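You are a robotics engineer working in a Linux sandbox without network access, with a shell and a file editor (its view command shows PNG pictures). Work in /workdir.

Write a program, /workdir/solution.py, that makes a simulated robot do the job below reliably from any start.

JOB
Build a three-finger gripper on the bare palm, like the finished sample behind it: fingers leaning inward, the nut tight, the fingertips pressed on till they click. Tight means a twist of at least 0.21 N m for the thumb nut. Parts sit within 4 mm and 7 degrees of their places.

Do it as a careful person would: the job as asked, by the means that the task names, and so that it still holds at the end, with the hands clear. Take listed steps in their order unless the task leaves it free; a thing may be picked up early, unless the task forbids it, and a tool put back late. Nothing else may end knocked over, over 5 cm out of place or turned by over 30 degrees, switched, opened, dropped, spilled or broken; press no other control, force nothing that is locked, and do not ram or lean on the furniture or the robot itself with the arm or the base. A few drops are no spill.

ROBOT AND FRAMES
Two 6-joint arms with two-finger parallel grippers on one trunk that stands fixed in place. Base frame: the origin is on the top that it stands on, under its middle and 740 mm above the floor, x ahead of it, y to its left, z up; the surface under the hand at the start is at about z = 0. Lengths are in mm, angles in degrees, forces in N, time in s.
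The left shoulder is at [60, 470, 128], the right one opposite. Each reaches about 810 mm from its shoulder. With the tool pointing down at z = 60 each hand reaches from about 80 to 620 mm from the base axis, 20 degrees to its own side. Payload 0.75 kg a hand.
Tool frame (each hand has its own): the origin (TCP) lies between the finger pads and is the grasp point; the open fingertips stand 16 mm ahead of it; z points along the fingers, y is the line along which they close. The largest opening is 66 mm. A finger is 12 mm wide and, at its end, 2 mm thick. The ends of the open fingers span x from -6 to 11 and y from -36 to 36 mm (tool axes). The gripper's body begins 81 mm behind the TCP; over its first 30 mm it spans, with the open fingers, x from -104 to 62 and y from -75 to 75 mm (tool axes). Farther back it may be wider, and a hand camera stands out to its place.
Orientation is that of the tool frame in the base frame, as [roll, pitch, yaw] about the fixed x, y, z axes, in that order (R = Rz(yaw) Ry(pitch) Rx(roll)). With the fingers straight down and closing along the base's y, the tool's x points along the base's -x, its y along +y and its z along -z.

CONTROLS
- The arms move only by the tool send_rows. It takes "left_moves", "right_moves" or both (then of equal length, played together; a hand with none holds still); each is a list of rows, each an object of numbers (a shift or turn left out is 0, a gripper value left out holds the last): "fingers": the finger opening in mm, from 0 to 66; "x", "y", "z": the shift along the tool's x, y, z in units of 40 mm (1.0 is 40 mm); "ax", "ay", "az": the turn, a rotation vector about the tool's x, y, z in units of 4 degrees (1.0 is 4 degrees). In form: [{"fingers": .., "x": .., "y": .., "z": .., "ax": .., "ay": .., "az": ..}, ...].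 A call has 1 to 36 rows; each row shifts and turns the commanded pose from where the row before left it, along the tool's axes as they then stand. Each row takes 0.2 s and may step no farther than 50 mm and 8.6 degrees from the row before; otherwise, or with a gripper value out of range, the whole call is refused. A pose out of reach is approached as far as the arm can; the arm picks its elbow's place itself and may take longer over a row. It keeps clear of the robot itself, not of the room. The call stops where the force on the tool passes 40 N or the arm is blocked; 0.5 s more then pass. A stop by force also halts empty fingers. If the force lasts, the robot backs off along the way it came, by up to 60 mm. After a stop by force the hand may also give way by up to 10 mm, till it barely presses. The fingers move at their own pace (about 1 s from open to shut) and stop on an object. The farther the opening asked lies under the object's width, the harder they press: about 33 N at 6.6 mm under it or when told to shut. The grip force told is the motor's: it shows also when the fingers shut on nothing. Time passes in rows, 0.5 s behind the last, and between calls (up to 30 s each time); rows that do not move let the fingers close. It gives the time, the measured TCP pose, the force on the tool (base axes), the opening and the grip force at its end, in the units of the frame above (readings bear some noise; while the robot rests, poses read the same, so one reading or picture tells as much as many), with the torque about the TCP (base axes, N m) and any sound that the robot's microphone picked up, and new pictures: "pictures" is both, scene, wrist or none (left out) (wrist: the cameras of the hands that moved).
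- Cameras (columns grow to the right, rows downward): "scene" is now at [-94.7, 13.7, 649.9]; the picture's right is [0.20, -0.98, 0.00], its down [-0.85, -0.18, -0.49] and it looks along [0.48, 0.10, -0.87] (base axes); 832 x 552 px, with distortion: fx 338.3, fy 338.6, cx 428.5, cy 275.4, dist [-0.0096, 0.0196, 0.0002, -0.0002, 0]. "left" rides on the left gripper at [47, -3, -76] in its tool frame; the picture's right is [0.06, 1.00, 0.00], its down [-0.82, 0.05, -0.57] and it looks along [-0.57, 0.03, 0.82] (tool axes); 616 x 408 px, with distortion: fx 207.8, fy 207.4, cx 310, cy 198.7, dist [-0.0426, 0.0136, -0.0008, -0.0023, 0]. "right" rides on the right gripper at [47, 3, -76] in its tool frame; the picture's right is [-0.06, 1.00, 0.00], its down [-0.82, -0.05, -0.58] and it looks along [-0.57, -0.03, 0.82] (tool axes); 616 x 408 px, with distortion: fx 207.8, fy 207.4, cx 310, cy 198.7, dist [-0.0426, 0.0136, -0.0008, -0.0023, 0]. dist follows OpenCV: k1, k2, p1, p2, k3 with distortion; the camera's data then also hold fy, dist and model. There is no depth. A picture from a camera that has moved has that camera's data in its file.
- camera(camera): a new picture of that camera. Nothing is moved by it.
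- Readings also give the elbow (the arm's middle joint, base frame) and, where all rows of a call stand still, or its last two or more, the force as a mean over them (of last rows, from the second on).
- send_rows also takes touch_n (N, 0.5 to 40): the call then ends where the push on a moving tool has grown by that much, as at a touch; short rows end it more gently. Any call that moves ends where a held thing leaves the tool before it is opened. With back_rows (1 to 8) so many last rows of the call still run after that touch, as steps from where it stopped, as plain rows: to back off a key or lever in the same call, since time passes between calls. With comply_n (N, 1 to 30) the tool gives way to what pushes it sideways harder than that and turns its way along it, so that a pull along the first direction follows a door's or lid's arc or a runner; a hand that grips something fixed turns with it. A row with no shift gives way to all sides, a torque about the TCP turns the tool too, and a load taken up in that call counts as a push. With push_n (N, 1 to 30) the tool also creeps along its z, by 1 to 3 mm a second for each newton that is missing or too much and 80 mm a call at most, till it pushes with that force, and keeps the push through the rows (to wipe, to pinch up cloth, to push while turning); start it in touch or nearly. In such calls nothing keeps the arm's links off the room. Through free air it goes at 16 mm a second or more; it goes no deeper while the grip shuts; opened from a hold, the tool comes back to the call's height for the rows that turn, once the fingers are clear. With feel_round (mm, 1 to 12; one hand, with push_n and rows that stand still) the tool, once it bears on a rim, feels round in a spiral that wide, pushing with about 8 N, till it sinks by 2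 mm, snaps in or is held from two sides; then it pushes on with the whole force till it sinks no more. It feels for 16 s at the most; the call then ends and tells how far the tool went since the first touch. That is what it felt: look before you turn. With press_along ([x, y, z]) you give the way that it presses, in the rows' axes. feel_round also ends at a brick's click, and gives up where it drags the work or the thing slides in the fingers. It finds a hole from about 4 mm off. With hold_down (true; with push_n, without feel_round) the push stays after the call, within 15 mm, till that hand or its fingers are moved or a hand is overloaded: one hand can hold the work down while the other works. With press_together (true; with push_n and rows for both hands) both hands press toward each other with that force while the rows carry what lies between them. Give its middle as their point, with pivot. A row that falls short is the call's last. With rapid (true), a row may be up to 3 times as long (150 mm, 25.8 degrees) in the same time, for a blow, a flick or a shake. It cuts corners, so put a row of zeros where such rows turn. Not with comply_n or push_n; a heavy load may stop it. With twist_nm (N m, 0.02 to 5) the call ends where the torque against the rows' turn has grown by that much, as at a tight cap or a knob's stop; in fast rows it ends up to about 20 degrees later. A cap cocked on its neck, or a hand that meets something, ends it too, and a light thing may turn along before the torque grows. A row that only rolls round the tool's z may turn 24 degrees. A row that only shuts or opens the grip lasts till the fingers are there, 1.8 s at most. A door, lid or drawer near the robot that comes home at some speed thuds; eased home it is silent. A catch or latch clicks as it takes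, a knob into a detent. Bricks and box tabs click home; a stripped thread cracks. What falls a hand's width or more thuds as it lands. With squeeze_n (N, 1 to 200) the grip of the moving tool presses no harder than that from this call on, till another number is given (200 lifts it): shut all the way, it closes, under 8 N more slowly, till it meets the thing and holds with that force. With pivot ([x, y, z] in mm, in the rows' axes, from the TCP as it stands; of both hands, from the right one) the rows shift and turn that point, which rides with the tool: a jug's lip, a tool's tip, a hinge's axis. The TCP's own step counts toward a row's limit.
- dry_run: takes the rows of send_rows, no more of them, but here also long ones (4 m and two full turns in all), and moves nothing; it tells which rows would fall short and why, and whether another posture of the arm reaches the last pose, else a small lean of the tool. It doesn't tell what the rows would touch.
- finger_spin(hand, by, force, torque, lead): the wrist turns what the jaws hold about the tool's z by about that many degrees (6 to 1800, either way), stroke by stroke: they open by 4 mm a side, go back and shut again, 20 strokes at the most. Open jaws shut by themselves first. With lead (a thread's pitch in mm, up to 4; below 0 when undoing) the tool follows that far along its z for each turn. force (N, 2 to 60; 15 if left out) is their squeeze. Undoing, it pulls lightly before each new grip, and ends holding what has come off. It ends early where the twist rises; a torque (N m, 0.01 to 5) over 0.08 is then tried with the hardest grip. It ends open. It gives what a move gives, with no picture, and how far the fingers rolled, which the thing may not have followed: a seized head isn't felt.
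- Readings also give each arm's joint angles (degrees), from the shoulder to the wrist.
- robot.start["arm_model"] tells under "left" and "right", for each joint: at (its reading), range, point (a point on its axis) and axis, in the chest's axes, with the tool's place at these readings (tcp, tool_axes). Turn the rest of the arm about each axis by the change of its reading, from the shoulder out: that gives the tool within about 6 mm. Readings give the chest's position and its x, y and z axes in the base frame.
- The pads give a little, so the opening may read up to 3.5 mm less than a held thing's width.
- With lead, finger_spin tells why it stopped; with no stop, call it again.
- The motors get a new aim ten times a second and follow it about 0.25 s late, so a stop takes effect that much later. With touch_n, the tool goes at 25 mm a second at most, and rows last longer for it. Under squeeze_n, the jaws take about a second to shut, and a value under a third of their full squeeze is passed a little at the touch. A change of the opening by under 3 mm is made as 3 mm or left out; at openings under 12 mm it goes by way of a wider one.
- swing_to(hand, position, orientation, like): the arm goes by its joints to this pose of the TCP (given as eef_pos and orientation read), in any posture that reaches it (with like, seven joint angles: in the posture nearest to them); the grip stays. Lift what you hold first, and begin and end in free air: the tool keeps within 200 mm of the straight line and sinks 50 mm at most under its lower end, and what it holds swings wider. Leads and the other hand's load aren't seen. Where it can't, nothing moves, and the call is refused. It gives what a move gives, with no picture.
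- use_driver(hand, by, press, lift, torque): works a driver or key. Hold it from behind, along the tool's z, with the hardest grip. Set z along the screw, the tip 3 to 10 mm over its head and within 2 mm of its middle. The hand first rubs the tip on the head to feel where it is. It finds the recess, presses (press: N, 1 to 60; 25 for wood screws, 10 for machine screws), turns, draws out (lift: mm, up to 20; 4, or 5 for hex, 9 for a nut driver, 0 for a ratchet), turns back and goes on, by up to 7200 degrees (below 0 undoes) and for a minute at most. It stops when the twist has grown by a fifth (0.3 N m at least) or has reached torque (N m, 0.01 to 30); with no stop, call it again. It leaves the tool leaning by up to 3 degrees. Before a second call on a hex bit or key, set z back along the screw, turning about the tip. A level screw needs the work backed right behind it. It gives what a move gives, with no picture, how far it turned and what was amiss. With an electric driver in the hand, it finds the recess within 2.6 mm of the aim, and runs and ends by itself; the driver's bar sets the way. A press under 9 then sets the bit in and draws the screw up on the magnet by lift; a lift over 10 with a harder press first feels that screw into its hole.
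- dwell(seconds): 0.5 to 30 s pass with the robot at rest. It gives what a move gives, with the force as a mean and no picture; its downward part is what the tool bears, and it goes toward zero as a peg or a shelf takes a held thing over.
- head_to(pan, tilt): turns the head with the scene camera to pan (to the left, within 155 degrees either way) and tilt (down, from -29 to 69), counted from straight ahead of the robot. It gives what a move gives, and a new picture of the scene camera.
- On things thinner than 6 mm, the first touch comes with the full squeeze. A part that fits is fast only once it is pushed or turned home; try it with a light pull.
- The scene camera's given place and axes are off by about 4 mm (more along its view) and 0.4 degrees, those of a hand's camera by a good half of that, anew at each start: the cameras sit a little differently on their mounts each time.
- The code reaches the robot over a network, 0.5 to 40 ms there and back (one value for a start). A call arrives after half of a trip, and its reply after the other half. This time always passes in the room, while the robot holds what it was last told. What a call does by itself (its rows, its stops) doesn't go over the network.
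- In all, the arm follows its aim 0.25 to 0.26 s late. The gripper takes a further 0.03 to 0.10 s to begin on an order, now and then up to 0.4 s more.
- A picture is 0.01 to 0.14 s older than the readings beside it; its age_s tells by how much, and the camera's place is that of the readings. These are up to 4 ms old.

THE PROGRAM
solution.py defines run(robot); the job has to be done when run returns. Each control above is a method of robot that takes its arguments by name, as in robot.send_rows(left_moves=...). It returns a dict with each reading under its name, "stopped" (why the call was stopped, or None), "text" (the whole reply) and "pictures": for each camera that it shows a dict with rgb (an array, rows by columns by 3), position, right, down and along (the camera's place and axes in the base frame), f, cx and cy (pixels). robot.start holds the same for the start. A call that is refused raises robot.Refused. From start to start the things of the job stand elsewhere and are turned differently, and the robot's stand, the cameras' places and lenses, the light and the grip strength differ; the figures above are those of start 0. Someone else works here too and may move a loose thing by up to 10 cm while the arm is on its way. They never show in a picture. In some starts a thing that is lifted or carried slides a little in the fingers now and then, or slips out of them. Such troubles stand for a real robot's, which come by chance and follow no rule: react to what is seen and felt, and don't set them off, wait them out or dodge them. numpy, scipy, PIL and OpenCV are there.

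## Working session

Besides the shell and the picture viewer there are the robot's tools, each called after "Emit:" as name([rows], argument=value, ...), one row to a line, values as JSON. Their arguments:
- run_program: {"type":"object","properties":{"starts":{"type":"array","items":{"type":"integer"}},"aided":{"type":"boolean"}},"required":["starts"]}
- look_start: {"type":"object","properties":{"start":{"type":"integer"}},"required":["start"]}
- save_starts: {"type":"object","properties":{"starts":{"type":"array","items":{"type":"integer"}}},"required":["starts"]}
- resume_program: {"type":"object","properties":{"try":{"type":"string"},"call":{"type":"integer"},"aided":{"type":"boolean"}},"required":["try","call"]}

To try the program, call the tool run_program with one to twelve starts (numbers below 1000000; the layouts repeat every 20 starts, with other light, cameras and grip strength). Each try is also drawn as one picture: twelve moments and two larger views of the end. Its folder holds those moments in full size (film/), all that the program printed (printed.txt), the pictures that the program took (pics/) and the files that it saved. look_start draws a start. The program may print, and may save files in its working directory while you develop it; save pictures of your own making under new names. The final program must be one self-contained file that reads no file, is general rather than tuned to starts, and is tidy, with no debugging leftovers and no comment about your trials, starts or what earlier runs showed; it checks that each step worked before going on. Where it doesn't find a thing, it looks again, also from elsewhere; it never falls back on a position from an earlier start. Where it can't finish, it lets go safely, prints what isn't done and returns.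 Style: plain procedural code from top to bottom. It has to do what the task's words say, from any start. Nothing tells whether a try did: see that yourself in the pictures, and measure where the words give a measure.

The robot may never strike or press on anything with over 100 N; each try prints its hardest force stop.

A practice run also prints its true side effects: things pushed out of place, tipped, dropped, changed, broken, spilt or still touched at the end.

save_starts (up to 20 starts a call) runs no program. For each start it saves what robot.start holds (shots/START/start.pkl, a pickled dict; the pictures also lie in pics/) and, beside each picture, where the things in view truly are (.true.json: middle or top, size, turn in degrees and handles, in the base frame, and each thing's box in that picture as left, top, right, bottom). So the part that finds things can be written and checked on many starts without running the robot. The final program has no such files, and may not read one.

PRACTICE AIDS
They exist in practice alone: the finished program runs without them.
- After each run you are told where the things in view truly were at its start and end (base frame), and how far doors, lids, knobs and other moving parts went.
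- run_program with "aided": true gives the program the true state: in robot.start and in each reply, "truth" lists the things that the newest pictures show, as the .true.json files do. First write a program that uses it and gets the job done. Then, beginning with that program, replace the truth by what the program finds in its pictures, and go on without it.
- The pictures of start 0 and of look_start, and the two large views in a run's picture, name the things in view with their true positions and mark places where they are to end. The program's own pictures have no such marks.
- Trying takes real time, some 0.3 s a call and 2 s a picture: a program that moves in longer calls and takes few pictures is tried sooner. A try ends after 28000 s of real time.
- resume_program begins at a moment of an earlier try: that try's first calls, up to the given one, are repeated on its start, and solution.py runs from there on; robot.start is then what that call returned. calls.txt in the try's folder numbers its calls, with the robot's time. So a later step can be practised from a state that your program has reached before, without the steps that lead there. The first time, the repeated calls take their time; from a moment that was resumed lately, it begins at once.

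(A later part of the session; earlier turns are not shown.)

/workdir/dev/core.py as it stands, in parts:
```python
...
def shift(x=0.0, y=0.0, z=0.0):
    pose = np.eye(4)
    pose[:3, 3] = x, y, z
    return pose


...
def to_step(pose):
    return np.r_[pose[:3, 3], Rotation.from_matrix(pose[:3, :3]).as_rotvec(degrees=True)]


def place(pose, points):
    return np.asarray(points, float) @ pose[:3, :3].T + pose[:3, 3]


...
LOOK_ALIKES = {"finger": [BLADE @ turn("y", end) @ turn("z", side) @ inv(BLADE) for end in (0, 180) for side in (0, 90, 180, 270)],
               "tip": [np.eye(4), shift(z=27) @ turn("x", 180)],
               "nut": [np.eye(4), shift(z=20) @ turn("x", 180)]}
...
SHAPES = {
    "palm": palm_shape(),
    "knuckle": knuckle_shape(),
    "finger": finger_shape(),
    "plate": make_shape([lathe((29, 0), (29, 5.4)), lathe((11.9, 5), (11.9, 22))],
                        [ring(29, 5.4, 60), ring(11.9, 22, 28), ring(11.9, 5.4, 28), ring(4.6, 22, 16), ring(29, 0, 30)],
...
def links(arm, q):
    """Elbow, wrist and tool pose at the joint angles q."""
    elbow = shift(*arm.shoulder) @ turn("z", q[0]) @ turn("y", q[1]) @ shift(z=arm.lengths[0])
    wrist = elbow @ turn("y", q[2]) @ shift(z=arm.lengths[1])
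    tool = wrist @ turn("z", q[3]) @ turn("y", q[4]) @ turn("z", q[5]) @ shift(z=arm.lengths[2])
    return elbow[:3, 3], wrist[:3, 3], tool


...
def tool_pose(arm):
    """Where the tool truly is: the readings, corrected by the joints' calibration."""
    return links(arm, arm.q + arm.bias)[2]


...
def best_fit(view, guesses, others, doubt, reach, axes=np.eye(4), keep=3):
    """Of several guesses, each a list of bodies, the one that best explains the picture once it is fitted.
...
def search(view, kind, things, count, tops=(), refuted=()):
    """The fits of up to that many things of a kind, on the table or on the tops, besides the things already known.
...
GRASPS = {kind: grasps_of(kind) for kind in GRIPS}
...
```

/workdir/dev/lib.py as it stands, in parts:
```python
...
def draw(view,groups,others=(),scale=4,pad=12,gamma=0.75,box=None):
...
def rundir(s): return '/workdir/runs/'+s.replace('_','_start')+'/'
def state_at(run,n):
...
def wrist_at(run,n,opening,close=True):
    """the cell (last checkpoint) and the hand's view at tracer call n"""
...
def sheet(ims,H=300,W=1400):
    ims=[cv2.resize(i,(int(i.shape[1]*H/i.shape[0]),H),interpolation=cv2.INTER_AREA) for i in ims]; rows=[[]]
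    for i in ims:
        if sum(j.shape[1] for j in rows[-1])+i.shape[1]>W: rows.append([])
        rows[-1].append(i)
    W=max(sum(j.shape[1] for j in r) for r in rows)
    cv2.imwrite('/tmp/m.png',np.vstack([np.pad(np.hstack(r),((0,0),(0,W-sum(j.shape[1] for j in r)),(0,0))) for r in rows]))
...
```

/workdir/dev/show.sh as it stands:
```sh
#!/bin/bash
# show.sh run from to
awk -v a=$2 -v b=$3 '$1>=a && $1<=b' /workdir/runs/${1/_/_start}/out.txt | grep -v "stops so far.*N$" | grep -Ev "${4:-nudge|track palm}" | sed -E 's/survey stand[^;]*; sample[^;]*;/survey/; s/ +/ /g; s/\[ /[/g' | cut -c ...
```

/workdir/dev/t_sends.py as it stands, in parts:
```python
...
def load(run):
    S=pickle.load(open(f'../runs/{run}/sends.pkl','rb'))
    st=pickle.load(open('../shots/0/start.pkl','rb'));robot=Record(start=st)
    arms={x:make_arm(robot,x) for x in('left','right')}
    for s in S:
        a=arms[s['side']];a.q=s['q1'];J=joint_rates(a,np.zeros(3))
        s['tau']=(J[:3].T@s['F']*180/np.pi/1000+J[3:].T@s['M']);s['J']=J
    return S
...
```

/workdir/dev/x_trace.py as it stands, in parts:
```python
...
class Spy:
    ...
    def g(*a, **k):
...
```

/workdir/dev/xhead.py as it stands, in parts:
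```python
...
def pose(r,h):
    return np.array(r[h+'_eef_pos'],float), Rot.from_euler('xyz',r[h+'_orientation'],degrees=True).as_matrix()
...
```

```bash
cd /workdir && dev/show.sh 036_214 440 480 "track palm" 200 | head -40;  dev/show.sh 036_214 528 541 "xxx" 200; dev/show.sh 036_214 636 692 "track palm|seatfit" 200
```

```text
440 lower 29.6 at [0.27 0.47 27.79] rot [-0.08 0.07 -0.07] F [1.9 5.1 0.2]
441 grip share 0.60 amt 54 change [0.24 -0.38 -0.03] vs plan [0.69 -0.1 -3.06 -1.02 0.21 0.16] open 16.9
442 lower 21 at [-1.12 0.83 20.92] rot [0.04 -0.26 -0.15] F [3.1 7.3 1.3]
443 lower 19.9 at [0.16 -0.74 20.14] rot [0.15 0.01 0.11] F [3.4 8.3 1.7]
444 lower 15.6 at [0.28 -0.33 16.24] rot [-0.07 0.03 0.06] F [3.7 7.7 1.3]
445 lower 11.7 at [0.1 0.25 11.24] rot [-0.25 -0.05 0.01] F [2.7 7.1 0.1]
446 lower 5.2 at [0.21 0.18 5.64] rot [-0.46 -0.03 -0.14] F [2.2 7. 1.2]
447 lower -0.4 at [0.14 0.2 2.45] rot [-0.72 0.09 -0.09] F [2.4 6. 3.8]
448 lower -3.5 at [0.14 0.27 2.37] rot [-1.31 0.28 -0.02] F [1.7 3.7 6.9]
449 lower -3.6 at [0.3 0.51 2.28] rot [-1.44 0.34 -0.04] F [-0.2 1. 8.9]
450 lower -3.7 at [0.54 0.51 2.09] rot [-1.35 0.38 -0.02] F [-3.4 -5.6 8.3]
451 lower -3.9 at [0.74 0.83 2.01] rot [-1.3 0.5 -0.39] F [-4. -6.5 12.8]
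452 lower -4.0 at [0.72 0.72 1.8 ] rot [-1.09 0.47 -0.44] F [-3.9 -7.3 14.5]
452 let_go
453 >> send_rows {} right hand out of reach, approached as far as the arm can: row 1 (row 1: the arm can't take that pose from this posture; short by 0.0 mm and 3.0 degrees)
455 seatfit finger share 0.62 cover 0.75 [0.78 0.33 -0.73 0.34 -0.26 0.27] True
455 SEATED finger None
455 plan finger right pitch -15 w 18.0 cost 3.81 from [318.76 -270.21 5.19] to [243.86 50.91 66.63] seat tilt 0>0 0.7s real 588s
458 track holder share 0.77 amt 103 cover 0.90 [0.23 1.35 -1.47 0.94 -0.76 0.65]
458 track finger share 0.67 amt 42 cover 0.88 [-1. -0.17 1.05 -0.03 0.68 -0.83]
458 first finger share 0.67 [318. -267. 53.] tilt 1
458 pick
460 track finger share 0.75 amt 58 cover 0.89 [-0.39 -0.46 0.21 -0.52 0.29 0.42]
462 nudge [-3.08 -3.51 1.85] -> [-0.75 -0.28 8.19 0.62 -0.43 -0. ] F [3.5 1.9 -0.5]
463 nudge [-0.66 -1.53 3.35] -> [-0.25 -0.66 1.62 0.04 0.39 -0.02] F [2.5 3.8 -1.1]
466 grip share 0.68 amt 62 change [-0.05 -0.63 0.49] vs plan [0.98 -0.31 -2.04 -0.61 0.43 0.03] open 16.9
466 mount
467 line_up
468 grip share 0.66 amt 60 change [-0.25 0. 0.13] vs plan [0.72 -0.27 -2.04 -0.75 0.56 -0.02] open 16.9
471 grip share 0.70 amt 65 change [0.25 -0.38 0.22] vs plan [0.97 -0.01 -2.43 -0.06 0.78 -0.08] open 16.9
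472 lower 21 at [-3.28 -1.03 18.57] rot [-0.38 -1.15 0.3 ] F [0.5 2.3 17.2]
473 lower 17.6 at [-2.16 -0.05 18.08] rot [-1.15 -0.56 0.46] F [-0.3 2. 24.1]
473 line_up
475 grip share 0.68 amt 61 change [-0.38 0.1 1.39] vs plan [0.53 0.27 -2.35 1.33 2.17 -0.28] open 16.9
478 grip share 0.64 amt 58 change [-0.15 0.04 1.45] vs plan [0.32 0.13 -2.33 0.82 3.62 -0.27] open 16.9
479 lower 21 at [-2.8 -2.04 17.95] rot [-0.69 0.11 0.28] F [0.9 2.8 17.1]
480 lower 17.0 at [-1.62 -0.38 17.63] rot [-1.59 0.55 0.59] F [-0.2 1. 22.2]
480 line_up
528 look_around
528 plan finger right pitch -15 w 18.0 cost 4.11 from [242.58 46.03 84.23] to [246.16 54.24 64.64] seat tilt 1>1 0.4s real 705s
528 mount
529 line_up
531 grip share 0.66 amt 64 change [0. -6.45 1.86] vs plan [-1.2 -0.16 -19.79 -0.34 10.53 -0.52] open 16.9
531 track palm share 0.76 amt 77 cover 0.40 [-0.49 -2.05 0.98 1.05 0.02 1.02]
534 grip share 0.66 amt 64 change [-0.07 -0.14 0.56] vs plan [-1.47 -0.18 -19.92 -0.35 11.1 -0.62] open 16.9
534 track palm share 0.62 amt 60 cover 0.55 [-0.69 1.78 0.82 1.18 0.4 -0.06]
534 track palm share 0.76 amt 78 cover 0.55 [-1.2 0.97 0.81 0.35 0.96 -3.37]
535 lower 21 at [-9.29 -11.19 0.1 ] rot [2.29 -1.2 -0.51] F [-3.4 3.2 5.2]
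536 lower -0.9 at [-8.58 -9.24 -0.65] rot [0.85 -0.89 -0.2 ] F [-7.1 -2.9 12.9]
537 lower 0.3 at [-7.6 -7.15 -0.91] rot [0.92 -0.95 -0.22] F [-13.9 -15.7 14.9]
538 lower -4 at [-7.7 -7.15 -1.71] rot [0.92 -0.95 -0.22] F [-14. -12.7 25.6]
538 let_go
539 >> send_rows {} right hand out of reach, approached as far as the arm can: row 1 (row 1: the arm can't take that pose from this posture; short by 0.0 mm and 5.0 degrees)
541 track palm share 0.65 amt 107 cover 0.52 [1.29 3.1 -0.16 -0.66 -1.01 -1.22]
541 track palm share 0.66 amt 113 cover 0.52 [1.41 3.05 -0.14 -0.73 -1.17 -3.56]
541 seatfit finger share 0.22 cover 0.30 [-1.51 0.81 8.95 0.35 0.9 -0.19] False
541 TROUBLE in check_seated : the finger does not sit in its seat
541 back_off
636 LEFT TIP fast True push 13.2 click True []
636 plan tip right pitch 15 w 22.0 cost 2.46 from [243.7 -170.06 -0. ] to [273.27 -9.74 154.99] seat tilt 0>0 5.1s real 957s
640 track tip share 1.00 amt 56 cover 0.66 [-1.96 -2.97 -0.01 0.1 -0.42 0. ]
640 first tip share 1.00 [242. -173. 13.] tilt 0
640 pick
642 track tip share 0.92 amt 53 cover 0.68 [0. -0.06 0.04 -0.28 -0.23 -0.01]
644 nudge [-7.01 -5.67 7.87] -> [-6.77 -5.5 7.55 -0.97 2.08 -3.31] F [1.8 1.9 9.3]
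645 nudge [-7.07 -4.27 2.71] -> [-7.19 -4.5 2.92 -1.14 2.23 -3.45] F [-1.8 -8.5 29.2]
646 nudge [-7.19 -4.5 2.92] -> [-6.73 -4.41 2.84 -1.61 2.06 -3.04] F [4.5 2. 10.4]
647 nudge [-6.73 -4.41 2.84] -> [-7.12 -4.37 2.99 -1.65 2.56 -2.51] F [-2.9 -9.1 30.6]
647 TROUBLE in seize : the right hand does not get to the tip
647 back_off
652 survey palm 282 25 15/0; plate* 282 25 15/0; knuckle* 249 59 135/0; knuckle* 270 -22 -105/0; knuckle* 329 38 15/0; holder 316 -215 93/1; finger* 330 38 16/0; finger* 270 -22 -105/0; tip* 318 35 16
652 inspect
661 look_around
661 plan tip right pitch 15 w 22.0 cost 2.51 from [105.11 -150. -0. ] to [273.56 -8.72 154.5 ] seat tilt 0>1 4.4s real 994s
664 track tip share 1.00 amt 51 cover 0.58 [-3.87 -2.44 -0.04 0.17 -0.02 0.01]
664 first tip share 1.00 [101. -152. 13.] tilt 0
664 pick
666 track tip share 0.99 amt 55 cover 0.73 [0.26 -0.09 0.09 -0. -0.4 -0. ]
668 nudge [-4.67 -10.74 2.23] -> [-5.02 -9.45 5.93 -2.59 2.31 -3.8 ] F [0.3 2.3 -0.4]
669 nudge [-5.9 -8.53 1.1 ] -> [-6.16 -9.96 2.5 -3.24 2.29 -3.95] F [0.4 -5.7 17.8]
670 nudge [-6.16 -9.96 2.5 ] -> [-5.87 -9.06 1.53 -3.3 2.36 -3.83] F [0.9 4.5 -2.5]
671 nudge [-5.87 -9.06 1.53] -> [-7.32 -9.57 2.33 -3.41 2.69 -3.96] F [0. -9.2 19.6]
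671 TROUBLE in seize : the right hand does not get to the tip
671 back_off
676 survey palm 283 25 15/1; plate* 283 26 15/1; knuckle* 249 59 135/1; knuckle* 271 -21 -105/1; knuckle* 330 38 15/1; holder 316 -215 93/1; finger* 331 39 16/0; finger* 271 -21 -105/1; tip* 318 36 16
676 inspect
685 look_around
685 plan tip right pitch 15 w 22.0 cost 2.52 from [241.7 -173.08 0.02] to [273.51 -8.58 154.76] seat tilt 0>1 4.6s real 1030s
688 track tip share 0.83 amt 45 cover 0.56 [0.56 -0.81 -0.01 0.14 0.05 0.11]
688 first tip share 0.83 [242. -174. 13.] tilt 0
688 pick
690 track tip share 0.76 amt 36 cover 0.35 [0.03 0.76 -0.11 -0.35 -0.05 -0. ]
691 >> send_rows {} stopped in row 1 (right hand): the force on the tool passed its limit at 46 N (the readings are from after the stop); the commanded pose is now the measured one
691 TROUBLE in send : the right arm stopped in row 1 (right hand): the force on the tool passed its limit at 46 N (the readings are from after the stop); the commanded pose is now the measured one
691 back_off
```

```bash
cd /workdir/dev && cat > t_lag.py <<'E'
from lib import *
run=sys.argv[1]; a,b=int(sys.argv[2]),int(sys.argv[3])
for s in pickle.load(open(rundir(run)+'sends.pkl','rb')):
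    if a<=s['n']<=b: print(s['n'],s['side'][0],len(s['aims']),'lag0',(s['a0']-s['q0']).round(1),'lag1',(s['aims'][-1]-s['q1']).round(1),'q',s['q1'].round(0),s['F'].round(0))
E
python3 t_lag.py 036_214 444 474 | cut -c1-190; python3 t_lag.py 036_214 636 645 | cut -c1-190;  python3 t_lag.py 036_214 690 712 | cut -c1-190 | head -8; grep -h "out of reach" /workdir/runs/0[23]*/out.txt | sed -E 's/^ *[0-9]+ +//; s/(left|right) hand//; s/row [0-9]+/row/g' | cut -c1-200 | sort | uniq -c | sort -rn | head -30
```

```text
444 r 1 lag0 [-0.1 -2.2  0.8  0.3 -0.4  0.3] lag1 [-0.1 -2.1  0.7  0.3 -0.4  0.4] q [  66.   48.   42.  -10.   78. -135.] [4. 8. 1.]
445 r 1 lag0 [-0.1 -2.1  0.7  0.3 -0.4  0.4] lag1 [-0.1 -2.1  0.6  0.3 -0.2  0.4] q [  66.   48.   43.  -10.   77. -135.] [3. 7. 0.]
446 r 1 lag0 [-0.1 -2.1  0.6  0.3 -0.2  0.4] lag1 [ 0.  -1.8  0.4  0.2 -0.   0.5] q [  66.   48.   44.  -10.   75. -135.] [2. 7. 1.]
447 r 1 lag0 [ 0.  -1.8  0.4  0.2 -0.   0.5] lag1 [-0.  -1.6  0.8  0.2 -0.4  0.5] q [  66.   48.   46.  -10.   74. -135.] [2. 6. 4.]
448 r 1 lag0 [-0.  -1.6  0.8  0.2 -0.4  0.5] lag1 [ 0.  -0.9  0.7  0.1 -0.3  0.5] q [  66.   47.   47.  -10.   73. -135.] [2. 4. 7.]
449 r 1 lag0 [ 0.  -0.9  0.7  0.1 -0.3  0.5] lag1 [ 0.   0.5  0.5  0.1 -0.2  0. ] q [  66.   47.   47.  -10.   73. -135.] [-0.  1.  9.]
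450 r 1 lag0 [ 0.   0.5  0.5  0.1 -0.2  0. ] lag1 [ 0.   1.   0.6  0.2 -0.3 -0.1] q [  66.   47.   47.  -10.   73. -135.] [-3. -6.  8.]
451 r 1 lag0 [ 0.   1.   0.6  0.2 -0.3 -0.1] lag1 [-0.   1.6  0.7  0.3 -0.2  0.2] q [  66.   47.   47.  -10.   73. -135.] [-4. -6. 13.]
452 r 1 lag0 [-0.   1.6  0.7  0.3 -0.2  0.2] lag1 [-0.   2.   1.   0.5 -0.3  0.7] q [  66.   47.   46.  -10.   73. -135.] [-4. -7. 14.]
454 r 6 lag0 [0. 0. 0. 0. 0. 0.] lag1 [ 0.2 -0.8 -7.5  0.4  6.3 -0.9] q [  67.   45.   51.  -10.   72. -135.] [-0. -1. -3.]
457 r 24 lag0 [ 0.1 -0.7 -7.3  0.5  6.3 -1. ] lag1 [ 0.1 -0.6 -3.8 -0.2  5.8 -0.7] q [ 47.  20.  91. -11.  78. -45.] [1. 0. 2.]
459 r 2 lag0 [ 0.1 -0.6 -3.9 -0.1  6.  -0.8] lag1 [ 0.2 -1.9 -3.2 -0.3  5.8 -0.8] q [ 46.  20.  96. -11.  72. -45.] [1. 1. 0.]
461 r 1 lag0 [ 0.2 -1.9 -3.2 -0.2  5.8 -0.8] lag1 [ 0.3 -1.5 -2.7 -0.1  5.6 -0.9] q [ 46.  22.  98. -12.  70. -45.] [2. 0. 1.]
462 r 1 lag0 [ 0.3 -1.5 -2.7 -0.1  5.6 -0.9] lag1 [ 0.4 -3.3 -2.6 -0.2  5.6 -0.7] q [ 46.  22.  99. -12.  69. -45.] [ 4.  2. -0.]
463 r 1 lag0 [ 0.4 -3.3 -2.6 -0.2  5.6 -0.7] lag1 [ 0.3 -3.4 -2.8 -0.1  5.5 -0.8] q [ 46.  21. 100. -12.  68. -44.] [ 2.  4. -1.]
465 r 6 lag0 [ 0.3 -3.1 -3.   0.   5.7 -1. ] lag1 [ 0.1 -2.1 -5.   0.3  6.3 -1.3] q [ 46.  17.  98. -12.  73. -46.] [-1. -2. -2.]
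467 r 34 lag0 [ 0.2 -2.  -5.   0.2  6.3 -1.2] lag1 [  0.2   4.3 -12.5   0.6   8.4   2.3] q [ 65.  47.  36.  14.  91. 100.] [-2. -4. -0.]
469 r 4 lag0 [  0.2   4.2 -12.4   0.5   8.4   2.3] lag1 [  0.    4.4 -10.1   0.2   7.3   2.4] q [ 65.  52.  34.  14.  92. 104.] [-3. -5. 10.]
470 r 1 lag0 [  0.    4.4 -10.1   0.2   7.3   2.4] lag1 [-0.1  2.5 -8.3 -0.2  6.4  1.5] q [ 64.  52.  34.  14.  91. 104.] [ 1.  2. 12.]
472 r 2 lag0 [-0.1  2.4 -8.2 -0.2  6.4  1.5] lag1 [-0.   3.  -6.8 -0.9  6.1  1.4] q [ 64.  51.  37.  14.  88. 103.] [ 0.  2. 17.]
473 r 2 lag0 [-0.   3.  -6.8 -0.9  6.1  1.4] lag1 [-0.1  3.9 -6.6 -1.2  6.1  1.2] q [ 64.  50.  39.  14.  86. 103.] [-0.  2. 24.]
474 r 3 lag0 [-0.1  3.9 -6.6 -1.2  6.1  1.2] lag1 [-0.1  3.2 -8.5 -0.7  7.1  1.9] q [ 64.  51.  35.  14.  90. 104.] [-4. -4.  6.]
637 l 23 lag0 [-0.1 -1.  -0.8 -0.1  0.2 -0. ] lag1 [-1.8 -1.   0.6  1.4 -0.5 -1.8] q [  3. -10.  90.  -4.  99.   4.] [ 3. -0.  2.]
639 r 22 lag0 [ 4.  -2.6 -7.8 -1.7 10.2  3.7] lag1 [ 4.4 -4.8 -3.1 -3.1  7.8  7.9] q [ 50.  16. 109.  17.  47. -72.] [1. 0. 2.]
641 r 2 lag0 [ 4.3 -4.9 -3.1 -3.1  7.9  7.9] lag1 [ 4.6 -5.9 -2.4 -4.1  7.5  9. ] q [ 51.  16. 112.  18.  41. -72.] [1. 1. 2.]
643 r 2 lag0 [ 4.5 -5.9 -2.6 -4.1  7.7  8.9] lag1 [ 4.3 -6.1 -1.7 -4.3  7.7  8.8] q [ 52.  20. 113.  17.  38. -72.] [ 1. -1.  6.]
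644 r 1 lag0 [ 4.3 -6.1 -1.7 -4.3  7.7  8.8] lag1 [ 4.3 -6.6 -1.4 -4.5  7.7  8.9] q [ 52.  20. 113.  18.  37. -73.] [2. 2. 9.]
645 r 1 lag0 [ 4.3 -6.6 -1.4 -4.5  7.7  8.9] lag1 [ 4.3 -3.8 -1.1 -4.   7.2  8.4] q [ 52.  20. 113.  18.  37. -73.] [-2. -8. 29.]
694 r 6 lag0 [ 0.   0.  -0.  -0.   0.   0.1] lag1 [ 0.  -1.2 -0.7  0.1  0.5  0.2] q [ 68.  13. 106. -17.  51.  73.] [ 0.  1. -2.]
695 r 16 lag0 [ 0.  -1.2 -0.7  0.1  0.5  0.2] lag1 [ 0.3 -1.4 -0.4 -0.6  0.4  0.6] q [-0. -9. 90.  0. 99. -3.] [-0.  0. -3.]
698 l 20 lag0 [-1.6 -0.9  0.4  1.2 -0.2 -1.3] lag1 [-0.8 -0.   0.9  0.6 -0.9 -0.5] q [-63.  33.  48.  -2.  89.   2.] [-3.  5. -2.]
700 l 17 lag0 [-0.8 -0.2  1.1  0.6 -0.9 -0.5] lag1 [-0.8 -1.4  0.7  0.4 -0.1 -0.2] q [-66.  33.  49.  -2.  92.  89.] [ 2. -4.  1.]
703 l 37 lag0 [-0.6 -1.4  0.7  0.3 -0.1 -0.2] lag1 [-0.5 -0.5  1.6  0.5 -1.  -0.9] q [ -60.   42.   33.   -3.  105. -104.] [-3.  4. -1.]
705 l 19 lag0 [-0.5 -0.4  1.3  0.4 -0.6 -0.7] lag1 [-1.1 -2.   0.5  1.3  0.1 -0.9] q [  2. -10.  91.  -3.  98.   3.] [3. 0. 2.]
707 r 18 lag0 [ 0.4 -0.9  0.1 -0.7  0.1  0.5] lag1 [ 0.2  0.6  0.2  0.1 -0.4  0.3] q [ 94.   8. 116. -19.  51.  71.] [-0.  1.  2.]
709 r 2 lag0 [ 0.1  0.6  0.2  0.1 -0.3  0.2] lag1 [-0.4  0.6  0.2  0.6 -0.1 -0.4] q [ 91.  12. 117. -19.  44.  71.] [-1.  0.  1.]
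      6 >> send_rows {}  out of reach, approached as far as the arm can: row (row: the arm can't take that pose from this posture; short by 0.0 mm and 3.0 degrees)
      2 >> send_rows {}  out of reach, approached as far as the arm can: row (row: the arm would meet the robot's body; short by 7.0 mm and 0.0 degrees)
      2 >> send_rows {}  out of reach, approached as far as the arm can: row (row: the arm would meet the robot's body; short by 3.0 mm and 0.0 degrees)
      2 >> send_rows {}  out of reach, approached as far as the arm can: row (row: joint 6 at its end (1 is at the shoulder); short by 4.0 mm and 2.0 degrees)
      2 >> send_rows {}  out of reach, approached as far as the arm can: row (row: joint 5 at its end (1 is at the shoulder); short by 12.0 mm and 5.0 degrees)
      2 >> send_rows {}  out of reach, approached as far as the arm can: row (row: joint 5 at its end (1 is at the shoulder); short by 10.0 mm and 3.0 degrees)
      1 >> send_rows {}  out of reach, approached as far as the arm can: row (row: the arm would meet the robot's body; short by 9.0 mm and 6.0 degrees)
      1 >> send_rows {}  out of reach, approached as far as the arm can: row (row: the arm would meet the robot's body; short by 9.0 mm and 3.0 degrees)
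      1 >> send_rows {}  out of reach, approached as far as the arm can: row (row: the arm would meet the robot's body; short by 8.0 mm and 3.0 degrees)
      1 >> send_rows {}  out of reach, approached as far as the arm can: row (row: the arm would meet the robot's body; short by 7.0 mm and 1.0 degrees)
      1 >> send_rows {}  out of reach, approached as far as the arm can: row (row: the arm would meet the robot's body; short by 6.0 mm and 3.0 degrees)
      1 >> send_rows {}  out of reach, approached as far as the arm can: row (row: the arm would meet the robot's body; short by 5.0 mm and 2.0 degrees)
      1 >> send_rows {}  out of reach, approached as far as the arm can: row (row: the arm would meet the robot's body; short by 5.0 mm and 1.0 degrees)
      1 >> send_rows {}  out of reach, approached as far as the arm can: row (row: the arm would meet the robot's body; short by 5.0 mm and 0.0 degrees) | stopped in row (left hand): the force on the tool pas
      1 >> send_rows {}  out of reach, approached as far as the arm can: row (row: the arm would meet the robot's body; short by 4.0 mm and 0.0 degrees)
      1 >> send_rows {}  out of reach, approached as far as the arm can: row (row: the arm would meet the robot's body; short by 3.0 mm and 1.0 degrees)
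      1 >> send_rows {}  out of reach, approached as far as the arm can: row (row: the arm would meet the robot's body; short by 24.0 mm and 0.0 degrees)
      1 >> send_rows {}  out of reach, approached as far as the arm can: row (row: the arm would meet the robot's body; short by 21.0 mm and 6.0 degrees)
      1 >> send_rows {}  out of reach, approached as far as the arm can: row (row: the arm would meet the robot's body; short by 14.0 mm and 1.0 degrees)
      1 >> send_rows {}  out of reach, approached as far as the arm can: row (row: the arm would meet the robot's body; short by 12.0 mm and 2.0 degrees)
      1 >> send_rows {}  out of reach, approached as far as the arm can: row (row: the arm would meet the robot's body; short by 0.0 mm and 5.0 degrees)
      1 >> send_rows {}  out of reach, approached as far as the arm can: row (row: the arm is stretched; short by 7.0 mm and 0.0 degrees)
      1 >> send_rows {}  out of reach, approached as far as the arm can: row (row: the arm is stretched; short by 6.0 mm and 0.0 degrees)
      1 >> send_rows {}  out of reach, approached as far as the arm can: row (row: the arm is stretched; short by 5.0 mm and 0.0 degrees)
      1 >> send_rows {}  out of reach, approached as far as the arm can: row (row: the arm can't take that pose from this posture; short by 0.0 mm and 5.0 degrees)
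      1 >> send_rows {}  out of reach, approached as far as the arm can: row (row: the arm can't take that pose from this posture; short by 0.0 mm and 4.0 degrees)
      1 >> send_rows {}  out of reach, approached as far as the arm can: row (row: joint 6 at its end (1 is at the shoulder); short by 8.0 mm and 2.0 degrees)
      1 >> send_rows {}  out of reach, approached as far as the arm can: row (row: joint 6 at its end (1 is at the shoulder); short by 7.0 mm and 2.0 degrees)
      1 >> send_rows {}  out of reach, approached as far as the arm can: row (row: joint 6 at its end (1 is at the shoulder); short by 6.0 mm and 2.0 degrees)
      1 >> send_rows {}  out of reach, approached as far as the arm can: row (row: joint 6 at its end (1 is at the shoulder); short by 5.0 mm and 2.0 degrees)
```

```bash
cd /workdir/dev && cat > t_short.py <<'E'
from lib import *
import re
for f in sorted(glob.glob('/workdir/runs/0[23]*/out.txt')):
    d=f[:-7]
    ev=[l for l in open(f) if 'out of reach, appr' in l]
    if not ev: continue
    try: S=pickle.load(open(d+'sends.pkl','rb'))
    except Exception: continue
    for l in ev[:3]:
        n=int(l.split()[0]); side=re.search(r'(left|right) hand out',l).group(1)
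        msg=re.search(r'\(row \d+: (.*?)degrees',l).group(1)
        prev=[s for s in S if s['n']<n and s['side']==side][-1]
        nxt=[s for s in S if s['n']>n and s['side']==side][:3]
        print(d.split('/')[-2],n,msg[:22],msg.split('short by')[1],'STOP' if 'stopped' in l else '','| before',(prev['aims'][-1]-prev['q1']).round(0),'after',*[(s['aims'][-1]-s['q1']).round(0) for s in nxt[1:]])
E
python3 t_short.py | sed -E 's/\. / /g; s/\.\]/]/g; s/ +/ /g' | cut -c1-200
```

```text
020_start107 596 the arm can't take tha 0.0 mm and 3.0 | before [-0 1 1 1 0 -0] after [ 6 1 -7 -4 6 5]
022_start131 396 the arm would meet the 3.0 mm and 0.0 | before [ 0 -0 -0 1 -1 -1] after [-0 0 0 1 -1 -1] [-0 0 -1 1 -0 -1]
023_start148 787 the arm can't take tha 0.0 mm and 3.0 | before [-0 2 -0 2 0 -1] after [ 6 1 -7 -4 6 6]
024_start167 470 the arm can't take tha 0.0 mm and 3.0 | before [-0 1 0 1 0 0] after [ 0 0 -2 -1 5 3] [ 0 -1 -2 -1 6 3]
024_start168 542 the arm can't take tha 0.0 mm and 3.0 | before [ 0 1 1 -1 1 0] after [ 0 3 -5 -1 4 -0] [ 0 4 -7 -1 6 0]
025_start179 99 the arm would meet the 14.0 mm and 1.0 | before [ 0 1 0 -1 -0 0] after [ 2 10 10 -4 -15 3] [ 3 11 11 -5 -16 4]
025_start179 101 the arm would meet the 7.0 mm and 0.0 | before [ 1 4 2 -2 -4 1] after [ 3 11 11 -5 -16 4] [ 3 11 11 -5 -17 5]
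025_start179 102 the arm would meet the 7.0 mm and 1.0 | before [ 2 9 6 -3 -13 2] after [ 3 11 11 -5 -17 5] [ 3 9 11 -5 -16 5]
027_start190 521 the arm would meet the 3.0 mm and 0.0 | before [1 0 0 1 0 0] after [-1 -0 -1 0 0 -0] [ 1 -0 0 0 -0 0]
036_start211 76 the arm is stretched; 5.0 mm and 0.0 | before [ 0 -1 0 0 0 0] after [ 0 -2 1 -1 0 1] [ 0 0 -0 0 -1 0]
036_start214 453 the arm can't take tha 0.0 mm and 3.0 | before [-0 2 1 0 -0 1] after [ 0 -1 -4 -0 6 -1] [ 0 -2 -3 -0 6 -1]
036_start214 513 the arm can't take tha 0.0 mm and 3.0 | before [-0 3 -8 -0 8 1] after [ 3 -0 -4 -1 4 3] [ 0 5 -13 0 8 1]
036_start214 539 the arm can't take tha 0.0 mm and 5.0 | before [-1 6 -6 -2 4 1] after [ 2 1 -12 -0 11 4] [ 4 -3 -7 -2 10 4]
```

```bash
cd /workdir/dev && cat > t_short2.py <<'E'
from lib import *
for run,n in (('036_214',453),('024_167',470),('024_168',542),('020_107',596),('023_148',787),('036_211',76),('022_131',396),('027_190',521)):
    S=pickle.load(open(rundir(run)+'sends.pkl','rb')); cell=state_at(run,n)
    import re
    side=[re.search(r'(left|right) hand out',l).group(1) for l in open(rundir(run)+'out.txt') if 'hand out' in l and int(l.split()[0])==n][0]
    arm=cell.arms[side]; P=lambda q:links(arm,q)[2]
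    d=lambda A,B:np.r_[(A-B)[:3,3],to_step(A@inv(B))[3:]].round(1)
    S=[s for s in S if s['side']==side]
    print(run,n)
    for s in [s for s in S if s['n']<n][-5:]+[s for s in S if s['n']>n][:3]:
        print('  ',s['n'],'start aim-read',d(P(s['a0']),P(s['q0'])),'end aim-read',d(P(s['aims'][-1]),P(s['q1'])),'moved',d(P(s['q1']),P(s['q0']))[:3],s['F'].round())
E
python3 t_short2.py | sed -E 's/ +/ /g' | cut -c1-200
```

```text
036_214 453
 448 start aim-read [-1.3 -1.4 10.9 1.2 -0.2 -0.5] end aim-read [-1.1 -1.2 5. 0.6 -0. -0.4] moved [-0.2 -0.5 -0.1] [2. 4. 7.]
 449 start aim-read [-1.1 -1.2 5. 0.6 -0. -0.4] end aim-read [-1.1 -0.9 -7.8 -0.7 0.5 0. ] moved [ 0.1 0.1 -0.1] [-0. 1. 9.]
 450 start aim-read [-1.1 -0.9 -7.8 -0.7 0.5 0. ] end aim-read [ -1.4 -1.1 -13.7 -1.2 0.7 0.1] moved [ 0.2 0.1 -0.2] [-3. -6. 8.]
 451 start aim-read [ -1.4 -1.1 -13.7 -1.2 0.7 0.1] end aim-read [ -1.8 -1.6 -19.7 -1.7 1.2 -0.2] moved [ 0.1 0.3 -0.1] [-4. -6. 13.]
 452 start aim-read [ -1.8 -1.6 -19.7 -1.7 1.2 -0.2] end aim-read [ -2.5 -2.6 -25.7 -2.1 1.6 -0.7] moved [ 0. 0.1 -0.2] [-4. -7. 14.]
 454 start aim-read [ 0. 0. 0. -0. 0. 0.] end aim-read [-0.3 4.9 47.9 1.8 -0.6 -0. ] moved [-9.2 -8.8 -2.3] [-0. -1. -3.]
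 457 start aim-read [-0.2 4.3 46.1 1.7 -0.4 -0. ] end aim-read [ 0. -0.6 24. -1.4 0.7 -0.1] moved [ 16.2 -264.6 -14.7] [1. 0. 2.]
 459 start aim-read [-0.1 -0.6 24.6 -1.4 0.8 -0.2] end aim-read [-0.5 -1.5 28.6 -0.9 0.1 0.1] moved [ 1.9 -9. -22.7] [1. 1. 0.]
024_167 470
 465 start aim-read [-0.9 -2. -3. -0.4 1. -0.1] end aim-read [ 0.1 -1.4 -7.2 -0.9 0.9 -0.2] moved [-1. -0.6 0. ] [ 0. -2. 5.]
 466 start aim-read [ 0.1 -1.4 -7.2 -0.9 0.9 -0.2] end aim-read [ 0.5 -0.7 -9. -0.7 0.7 -0.1] moved [ 0.9 0.8 -2.1] [-2. -5. 4.]
 467 start aim-read [ 0.5 -0.7 -9. -0.7 0.7 -0.1] end aim-read [ 0.2 -1.5 -12.9 -1.4 0.7 0.4] moved [ 0.1 -0.4 -0.4] [-1. -4. 8.]
 468 start aim-read [ 0.2 -1.5 -12.9 -1.4 0.7 0.4] end aim-read [ -1.4 -1.4 -16.7 -1.8 0.8 0.3] moved [ 0.2 0.5 -0.3] [-1. 0. 12.]
 469 start aim-read [ -1.4 -1.4 -16.7 -1.8 0.8 0.3] end aim-read [ -1.2 -1.3 -16.2 -1.9 1.1 -0.2] moved [-0.6 -0.4 -4.5] [-0. 1. 12.]
 471 start aim-read [ -1.2 -1.4 -16.6 -2. 1.2 -0.1] end aim-read [ 0.6 0.1 24. -0.2 0.8 -0. ] moved [ -3. -11.5 14.2] [ 1. 1. -2.]
 474 start aim-read [ 1. -0.2 20.8 -0.5 0.7 -0.1] end aim-read [-4.8 -4. 9.1 -3.1 1.6 -0.4] moved [ -71.9 -219.3 -111.5] [1. 0. 2.]
 476 start aim-read [-4.8 -4.3 10.7 -3.1 1.6 -0.4] end aim-read [-6. -6.2 10.7 -3.4 1.7 -0.4] moved [-11.7 -9.4 -38.2] [0. 1. 2.]
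024_168 542
 537 start aim-read [-0.9 -0.4 -4.8 0.2 0.5 -0. ] end aim-read [-0.1 -0.6 -5.5 0.5 0.5 -0. ] moved [-0.5 1.1 -6.3] [ 1. -0. 2.]
 538 start aim-read [-0.1 -0.6 -5.5 0.5 0.5 -0. ] end aim-read [ -0.7 0.2 -10. 1.3 0.9 -0.3] moved [ 1. -0.4 -3.9] [ 0. -0. 7.]
 539 start aim-read [ -0.7 0.2 -10. 1.3 0.9 -0.3] end aim-read [ -1.1 1.8 -14. 1.7 1.2 -0.3] moved [-0.5 -0.3 -1.2] [-0. -2. 11.]
 540 start aim-read [ -1.1 1.8 -14. 1.7 1.2 -0.3] end aim-read [ -0.2 3. -16.9 1.9 1.7 0.1] moved [-0.2 -0.5 -0.4] [ 1. -1. 12.]
 541 start aim-read [ -0.2 3. -16.9 1.9 1.7 0.1] end aim-read [ -0.4 3.8 -16.5 2.1 1.8 0.3] moved [ 0.4 1. -4.3] [ 0. 0. 12.]
 543 start aim-read [ -0.5 3.9 -17. 2.1 1.8 0.3] end aim-read [ 0.9 0.1 10.3 1.4 1.6 0.4] moved [-11.5 17.8 22. ] [ 1. -3. -1.]
 546 start aim-read [ 1.5 -0.5 10.4 1.4 1.6 0.3] end aim-read [ 2.1 -3.5 3.4 1.7 1.8 0.2] moved [-24.4 -28. 54.9] [ 2. -2. 2.]
 548 start aim-read [ 2. -3.7 4.3 1.6 1.8 0.2] end aim-read [ 2. -4.2 0.7 2.6 2.1 -0.3] moved [-13.2 -28.8 -13.9] [-2. 7. -3.]
020_107 596
 591 start aim-read [-1.9 1.6 -9.4 -0.6 1. -0.3] end aim-read [ -1.7 0.8 -12.2 -1.2 0.8 0.2] moved [-0.8 0.1 -1.5] [ 1. -3. 4.]
 592 start aim-read [ -1.7 0.8 -12.2 -1.2 0.8 0.2] end aim-read [ -0.5 1.6 -13.6 -1.4 0.4 0.4] moved [-0.5 -0.3 -0.7] [-0. -5. 5.]
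 593 start aim-read [ -0.5 1.6 -13.6 -1.4 0.4 0.4] end aim-read [ -0.7 0.8 -17.1 -1.7 0.6 0.5] moved [ 1. 0.7 -0.5] [-1. -4. 8.]
 594 start aim-read [ -0.7 0.8 -17.1 -1.7 0.6 0.5] end aim-read [ 0.2 -1.6 -21.7 -2.3 1. -0.1] moved [ 0.1 0.8 -0.7] [-0. -0. 12.]
 595 start aim-read [ 0.2 -1.6 -21.7 -2.3 1. -0.1] end aim-read [ -0.1 -2.7 -21.5 -2.4 1. -0.2] moved [ 0.1 -0.6 -4.1] [ 0. 3. 15.]
 597 start aim-read [ -0.3 -2.6 -22. -2.4 1.1 -0.2] end aim-read [ 0.8 -0.6 17.3 -1.5 0.8 -0.1] moved [ -1.2 -20.8 9.5] [ 0. 5. -1.]
 599 start aim-read [ 0.7 -0.3 17.3 -1.5 0.8 -0.1] end aim-read [-1.3 10.5 32.4 -4. -0.2 0. ] moved [ 151.3 -573.1 85.2] [ 2. -0. 2.]
023_148 787
 782 start aim-read [-1.2 0. -0.2 0.2 1.3 -0.1] end aim-read [-1.3 -0.1 -4.5 -0.1 1.4 0.1] moved [ 0.6 0.4 -0.1] [-1. 5. 8.]
 783 start aim-read [-1.3 -0.1 -4.5 -0.1 1.4 0.1] end aim-read [-1.4 -0.4 -8. -0.7 1.4 0.2] moved [ 0.1 -0.3 -0.1] [-0. 5. 10.]
 784 start aim-read [-1.4 -0.4 -8. -0.7 1.4 0.2] end aim-read [ -0. -1.8 -11.7 -1.1 2.1 -0.1] moved [ 0.2 0.3 -0.2] [-1. 3. 11.]
 785 start aim-read [ -0. -1.8 -11.7 -1.1 2.1 -0.1] end aim-read [ -0.9 -1.5 -25.4 -2.2 2.3 -0.7] moved [ 0.7 -0.6 -0.2] [-0. -1. 12.]
 786 start aim-read [ -0.9 -1.5 -25.4 -2.2 2.3 -0.7] end aim-read [ -2.3 0. -25.6 -2.4 1.8 -0.4] moved [-0.9 -1.3 -4.1] [-0. -3. 12.]
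 788 start aim-read [ -2.3 -0.2 -26. -2.4 2.1 -0.3] end aim-read [-0.1 0.4 18. -1.4 2.1 -0.3] moved [-27.9 -12.4 -4.6] [0. 5. 0.]
 791 start aim-read [ 0.1 0.7 17.8 -1.4 2.1 -0.3] end aim-read [-2.6 10.8 30. -3.9 0.9 -0.9] moved [ 65.5 -543.9 102.6] [ 3. -1. 2.]
036_211 76
 66 start aim-read [-0.8 -0.6 1.6 0.2 0.7 0.2] end aim-read [-0.3 1.2 14.7 1.7 0.2 0.1] moved [ 0.6 0.2 -1.4] [ 2. 6. -0.]
 67 start aim-read [-0.3 1.2 14.7 1.7 0.2 0.1] end aim-read [-0.8 2.9 25.1 2.6 0. -0.2] moved [ 1.3 0.3 -3.7] [ 1. 10. -0.]
 68 start aim-read [-0.8 2.9 25.1 2.6 0. -0.2] end aim-read [-1.3 3.5 29.3 3.2 0.1 0. ] moved [-0.2 0.9 6.2] [ 2. 7. -1.]
 69 start aim-read [-1.3 3.5 29.3 3.2 0.1 0. ] end aim-read [-3.1 3.1 27.6 2.7 -0.2 0.2] moved [0.3 1.6 5.9] [ 1. 8. -1.]
 71 start aim-read [-2.9 2.8 27. 2.6 -0.2 0.2] end aim-read [-3.9 1.9 14.4 1.4 0.2 0.2] moved [ 1.3 -0.6 31.1] [-1. -6. -2.]
 79 start aim-read [ 0.9 0.8 3.3 0.6 0.1 -0.1] end aim-read [ 1.6 -1. 26. 2. -0.4 -0.4] moved [ -3. -12.6 45.8] [ 1. 2. -1.]
 81 start aim-read [ 1.6 -1. 26. 2. -0.4 -0.4] end aim-read [-6.9 -1.2 2.4 -0.6 -0.8 -1. ] moved [ 104.1 -618.7 188.5] [3. 0. 1.]
 92 start aim-read [-6.9 -1.2 2.4 -0.6 -0.8 -1. ] end aim-read [ 0.9 2.3 -3.5 0.2 -0.2 -0.2] moved [ 15.2 365.1 -153.5] [-1. -2. 0.]
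022_131 396
 387 start aim-read [-1.9 0.2 -1.6 -0.4 0.5 0.4] end aim-read [-2.1 1.6 1.5 -0. 0.3 0.4] moved [ 0.8 1.7 32.2] [-4. -7. -3.]
 390 start aim-read [-1.8 1.2 0.6 -0. 0.3 0.3] end aim-read [-4.8 -2.3 -1.7 -0.5 0.9 1. ] moved [-345.7 -17. -124.9] [-0. 1. 1.]
 392 start aim-read [-3.9 -1.9 -0.4 -0.5 0.9 0.6] end aim-read [-4.4 2.8 2.7 0. 1.2 0.2] moved [ 8.8 13. -25.9] [ 0. -3. 0.]
 394 start aim-read [-4.4 1.8 2.4 -0.1 1. 0.3] end aim-read [-4.4 2.8 1.6 0.2 1. 0.3] moved [ 4.1 4. -12.8] [ 1. -4. 0.]
 395 start aim-read [-4.4 2.8 1.6 0.2 1. 0.3] end aim-read [-3.6 2.6 2.1 0.5 1. 0.1] moved [ 1.1 2.9 -5.6] [-1. -3. 1.]
 398 start aim-read [-3.5 0.7 -0.4 0.1 0.9 0.3] end aim-read [-4.7 5.1 13.9 1.4 1.1 0.5] moved [ 0.6 -2.7 34.5] [ 0. 0. -3.]
 400 start aim-read [-4.6 4.9 13.5 1.4 1. 0.6] end aim-read [-2.5 0.4 -5.4 -0. 0.8 0.4] moved [117.7 141.6 -8.7] [-0. 1. 1.]
 402 start aim-read [-2.4 0.7 -4.6 -0.1 0.9 0.4] end aim-read [-1.7 4.4 -0.4 0.5 0.8 0.3] moved [ 1.9 0.9 -22.1] [-1. -5. 1.]
027_190 521
 511 start aim-read [ -5.3 -2. -15.5 -1.2 2. 0.2] end aim-read [-4. -1.3 8.1 1.2 0. -0.2] moved [-0.3 -1. 0.2] [1. 1. 4.]
 513 start aim-read [-3.6 -0.9 8.1 1.3 -0.2 -0.1] end aim-read [-4.7 -1.1 20. 2.3 -0.6 0.4] moved [-9.4 -4.4 32. ] [ 0. 1. -2.]
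 516 start aim-read [-3.9 -1.8 18.2 2. -0.7 -0. ] end aim-read [-5.4 -0.8 -4. -0.6 1.3 0.1] moved [-209. -262.5 -132.3] [-1. -2. 2.]
 518 start aim-read [-4.9 -0.2 -2.9 -0.5 1.2 0.2] end aim-read [-6. -1.2 -3.4 -0.3 1.3 0.1] moved [ -0.5 3.4 -29. ] [-0. -2. 2.]
 520 start aim-read [-5.7 -0.8 -2.3 -0.1 1.2 0.1] end aim-read [-5.9 -1.5 -2.9 -0.4 1.1 0.1] moved [ 2.1 4.5 -12.9] [-1. 1. 2.]
 524 start aim-read [ 0.2 0.3 0.3 0. -0.1 0.1] end aim-read [ 2.5 4. 8.2 1.3 -0.9 0. ] moved [-1. -1.9 41.9] [ 1. 1. -3.]
 525 start aim-read [ 2.5 4. 8.2 1.3 -0.9 0. ] end aim-read [ 1.5 -2.5 5.3 0.2 -0.8 -0.5] moved [ 140.5 -133.9 207.2] [-4. -0. -2.]
 528 start aim-read [ 0.6 -1.4 4.5 0.2 -0.7 -0.2] end aim-read [-2.2 1.6 -0.8 0.2 -0.1 0.6] moved [-127.8 151.7 -201.4] [ 0. -1. 1.]
```

```bash
cd /workdir/dev && cat > t_drift.py <<'E'
from lib import *
for f in sorted(glob.glob('/workdir/runs/%s*/sends.pkl'%sys.argv[1])):
    run=f.split('/')[-2].replace('_start','_'); S=pickle.load(open(f,'rb')); cell=state_at(run,100)
    for side,arm in cell.arms.items():
        P=lambda q:links(arm,q)[2]
        L=[(s['n'],to_step(P(s['aims'][-1])@inv(P(s['q1'])))[3:],(P(s['aims'][-1])-P(s['q1']))[:3,3],abs(s['aims'][-1]-s['q1']).max()) for s in S if s['side']==side and len(s['aims'])>=10]
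        parts=np.array_split(np.arange(len(L)),3)
        print(run,side[0],*[(np.mean([L[i][1] for i in p],0).round(1),np.mean([L[i][2] for i in p],0).round(0)) for p in parts],'max',round(max(l[3] for l in L),1))
E
python3 t_drift.py 033 | sed -E 's/array//g; s/ +/ /g; s/\.,/,/g' | cut -c1-200
```

```text
033_195 l (([ 0. , -0.1, -0.2]), ([-1, -1, 2.])) (([ 0.8, 0.1, -0.1]), ([-2, -2, -3.])) (([ 0.5, 0.2, -0.1]), ([-2, -0, -2.])) max 2.0
033_195 r (([-0.2, -0.2, -0.2]), ([-1, 1, 1.])) (([-0.1, -0.1, 0.1]), ([-1, 1, -0.])) (([-0.2, -0. , 0.2]), ([-2, 1, -0.])) max 1.9
033_196 l (([ 0.2, -0. , -0. ]), ([-0, -0, 0.])) (([0. , 0.8, 0.2]), ([-1, -1, -3.])) (([-0. , 0.7, 0.2]), ([-2, -1, 1.])) max 1.9
033_196 r (([ 0.3, -0.4, -0.2]), ([ 2, -0, 3.])) (([-0.3, -0.3, -0.5]), ([1, 0, 1.])) (([-0.3, -0.1, -0.8]), ([ 5, -1, -2.])) max 2.2
033_197 l (([-2.4, 0.4, -0.1]), ([-2, -2, 21.])) (([-0.8, 0.4, 0.2]), ([-1, -2, 4.])) (([-0.9, 0.3, 0.1]), ([-2, -1, 4.])) max 2.5
033_197 r (([ 0.9, 0.2, -0.1]), ([-2, 2, 4.])) (([0.7, 0.3, 0.1]), ([-1, 2, 2.])) (([1.1, 0.2, 0.1]), ([-2, 1, 5.])) max 2.2
033_198 l (([ 0.1, 0.1, -0. ]), ([-1, -1, -1.])) (([-0. , -0. , 0.3]), ([1, 0, 0.])) (([-0.1, -0.2, 0.3]), ([2, 0, 2.])) max 1.8
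033_198 r (([-0.1, -0.2, -0.2]), ([-1, 0, 0.])) (([-0.4, -0.1, 0.1]), ([-1, 1, -1.])) (([-0.2, -0.1, 0.1]), ([-1, 0, 1.])) max 1.8
033_199 l (([0.4, 0.1, 0. ]), ([-1, -0, -2.])) (([ 0.3, -0.2, 0.3]), ([-1, -0, 0.])) (([ 0.2, -0.1, 0.1]), ([-2, 1, -2.])) max 2.1
033_199 r (([ 0.4, -0.1, -0. ]), ([ 1, -0, 3.])) (([-0.3, -0.1, -0. ]), ([-0, 0, 2.])) (([-0.8, 0.4, -0. ]), ([-2, 0, -3.])) max 2.0
033_200 l (([-0.2, 0. , -0.1]), ([-1, -1, 3.])) (([0.7, 0.1, 0. ]), ([-1, -1, -2.])) (([ 0.5, 0.5, -0.1]), ([-1, 1, -4.])) max 1.4
033_200 r (([0.2, 0.3, 0.1]), ([-2, 0, -0.])) (([ 0.8, -0.1, 0.3]), ([-1, 0, 4.])) (([0.7, 0.3, 0.2]), ([-2, -1, 2.])) max 3.1
033_201 l (([-1.7, 0.3, -0.1]), ([-2, -2, 12.])) (([-0.6, 0.2, 0. ]), ([-1, -1, 1.])) (([-0.7, -0.3, 0.1]), ([-3, -1, 6.])) max 2.5
033_201 r (([ 0.2, 0.1, -0.1]), ([-0, 1, 0.])) (([0.7, 0.1, 0. ]), ([-0, 1, 3.])) (([ 0.4, 0.3, -0.1]), ([-2, -2, 2.])) max 2.1
033_202 l (([-0.5, 0. , -0.2]), ([-1, -0, 3.])) (([0.5, 0.1, 0. ]), ([-1, -0, -3.])) (([0.3, 0.1, 0.1]), ([-1, 1, -2.])) max 2.0
033_202 r (([-0.1, 0. , -0. ]), ([-1, 1, 0.])) (([0.4, 0. , 0. ]), ([-1, -1, 1.])) (([ 0. , -0.2, -0.1]), ([-2, -1, 1.])) max 2.5
033_203 l (([-0.4, 0.1, -0.1]), ([ 0, -1, 4.])) (([-0. , -0.1, 0.1]), ([ 1, -1, -1.])) (([0.7, 0.4, 0. ]), ([ 0, -0, -5.])) max 1.9
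033_203 r (([-0, -0, 0.]), ([-1, 1, -0.])) (([ 0.3, -0.1, 0.2]), ([-1, -1, 2.])) (([0.2, 0. , 0. ]), ([-3, -2, 3.])) max 2.6
033_204 l (([ 0.1, 0.3, -0.1]), ([-1, -2, 0.])) (([ 0.2, 0.4, -0.2]), ([-1, -2, -2.])) (([0.5, 0.2, 0.1]), ([-2, -1, -4.])) max 1.8
033_204 r (([ 0.2, -0. , -0.1]), ([-1, 1, 1.])) (([0.1, 0.3, 0. ]), ([-1, 0, 1.])) (([ 0.2, 0.4, -0.1]), ([-1, -1, 4.])) max 2.3
033_205 l (([-0.3, -0. , -0.2]), ([-1, -1, 3.])) (([ 0.7, -0. , -0.2]), ([-1, 0, -2.])) (([ 0.6, 0.5, -0.2]), ([-2, 0, -5.])) max 1.8
033_205 r (([-0.1, -0.3, -0.1]), ([-1, 1, -0.])) (([ 0. , -0.2, 0.1]), ([-1, 0, 1.])) (([ 0.4, -0.5, 0. ]), ([-3, -2, 6.])) max 3.0
033_206 l (([-0.1, 0.3, -0.2]), ([-0, -2, 1.])) (([0.6, 0.5, 0. ]), ([-0, 0, -3.])) (([0.6, 0.5, 0.1]), ([-1, -1, -4.])) max 1.4
033_206 r (([-0.3, 0.3, -0.1]), ([-1, 0, -1.])) (([0.2, 0. , 0.1]), ([-2, 0, 2.])) (([ 0.2, 0.2, -0.1]), ([-1, -1, 2.])) max 2.1
```

```bash
cd /workdir/dev && cat > t_nutflip.py <<'E'
from lib import *
ims=[]; sh=SHAPES['nut']
for run,n,op,start in (('036_208',272,49.6,(254,90,65)),('036_208',280,28.6,None),('036_208',285,28.6,None),('036_208',278,28.6,None),('033_197',167,28.6,None),('033_198',286,28.6,None)):
    cell,arm,v=wrist_at(run,n,op); T=tool_pose(arm)
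    if start: P=shift(*start)@T@np.eye(4); P=shift(*start)@(T-np.pad(T[:3,3:],((0,1),(3,0))))@inv(GRASPS['nut'][0].pose)
    gs=[[(sh,shift(*(np.array(start)-place(T@inv(g.pose),sh.middle)) if start else (0,0,0))@T@inv(g.pose))] for g in GRASPS['nut'] if g.pitch<=30]
    fit=best_fit(v,gs,[],(3,3,3,4,4,4),10,T,keep=8)
    o=best_fit(v,[[(sh,fit.pose@LOOK_ALIKES['nut'][1])]],[],(3,1,3,1,4,1),10,T)
    print(run,n,fit.share,fit.amount,o.share,o.amount)
    ims+=[draw(v,[[(sh,fit.pose)]],scale=340),draw(v,[[(sh,o.pose)]],scale=340)]
sheet(ims,H=320)
E
python3 t_nutflip.py
```

```text
036_208 272 0.8610257677336883 71.4270243448834 0.6669356118191417 77.19564435649734
036_208 280 0.7658299680740114 48.24728798866272 0.5739641128308658 56.58573204899101
036_208 285 0.7757161659380746 48.8701184540987 0.5981228118411658 58.949691447136146
036_208 278 0.709782033685654 44.7162681221962 0.5680162659389331 56.06010368729014
033_197 167 0.54093569078696 37.24653273075819 0.3462697781679212 36.31382530461997
033_198 286 0.6451376498771914 43.26418099124685 0.4716901199897598 47.93071686907729
```

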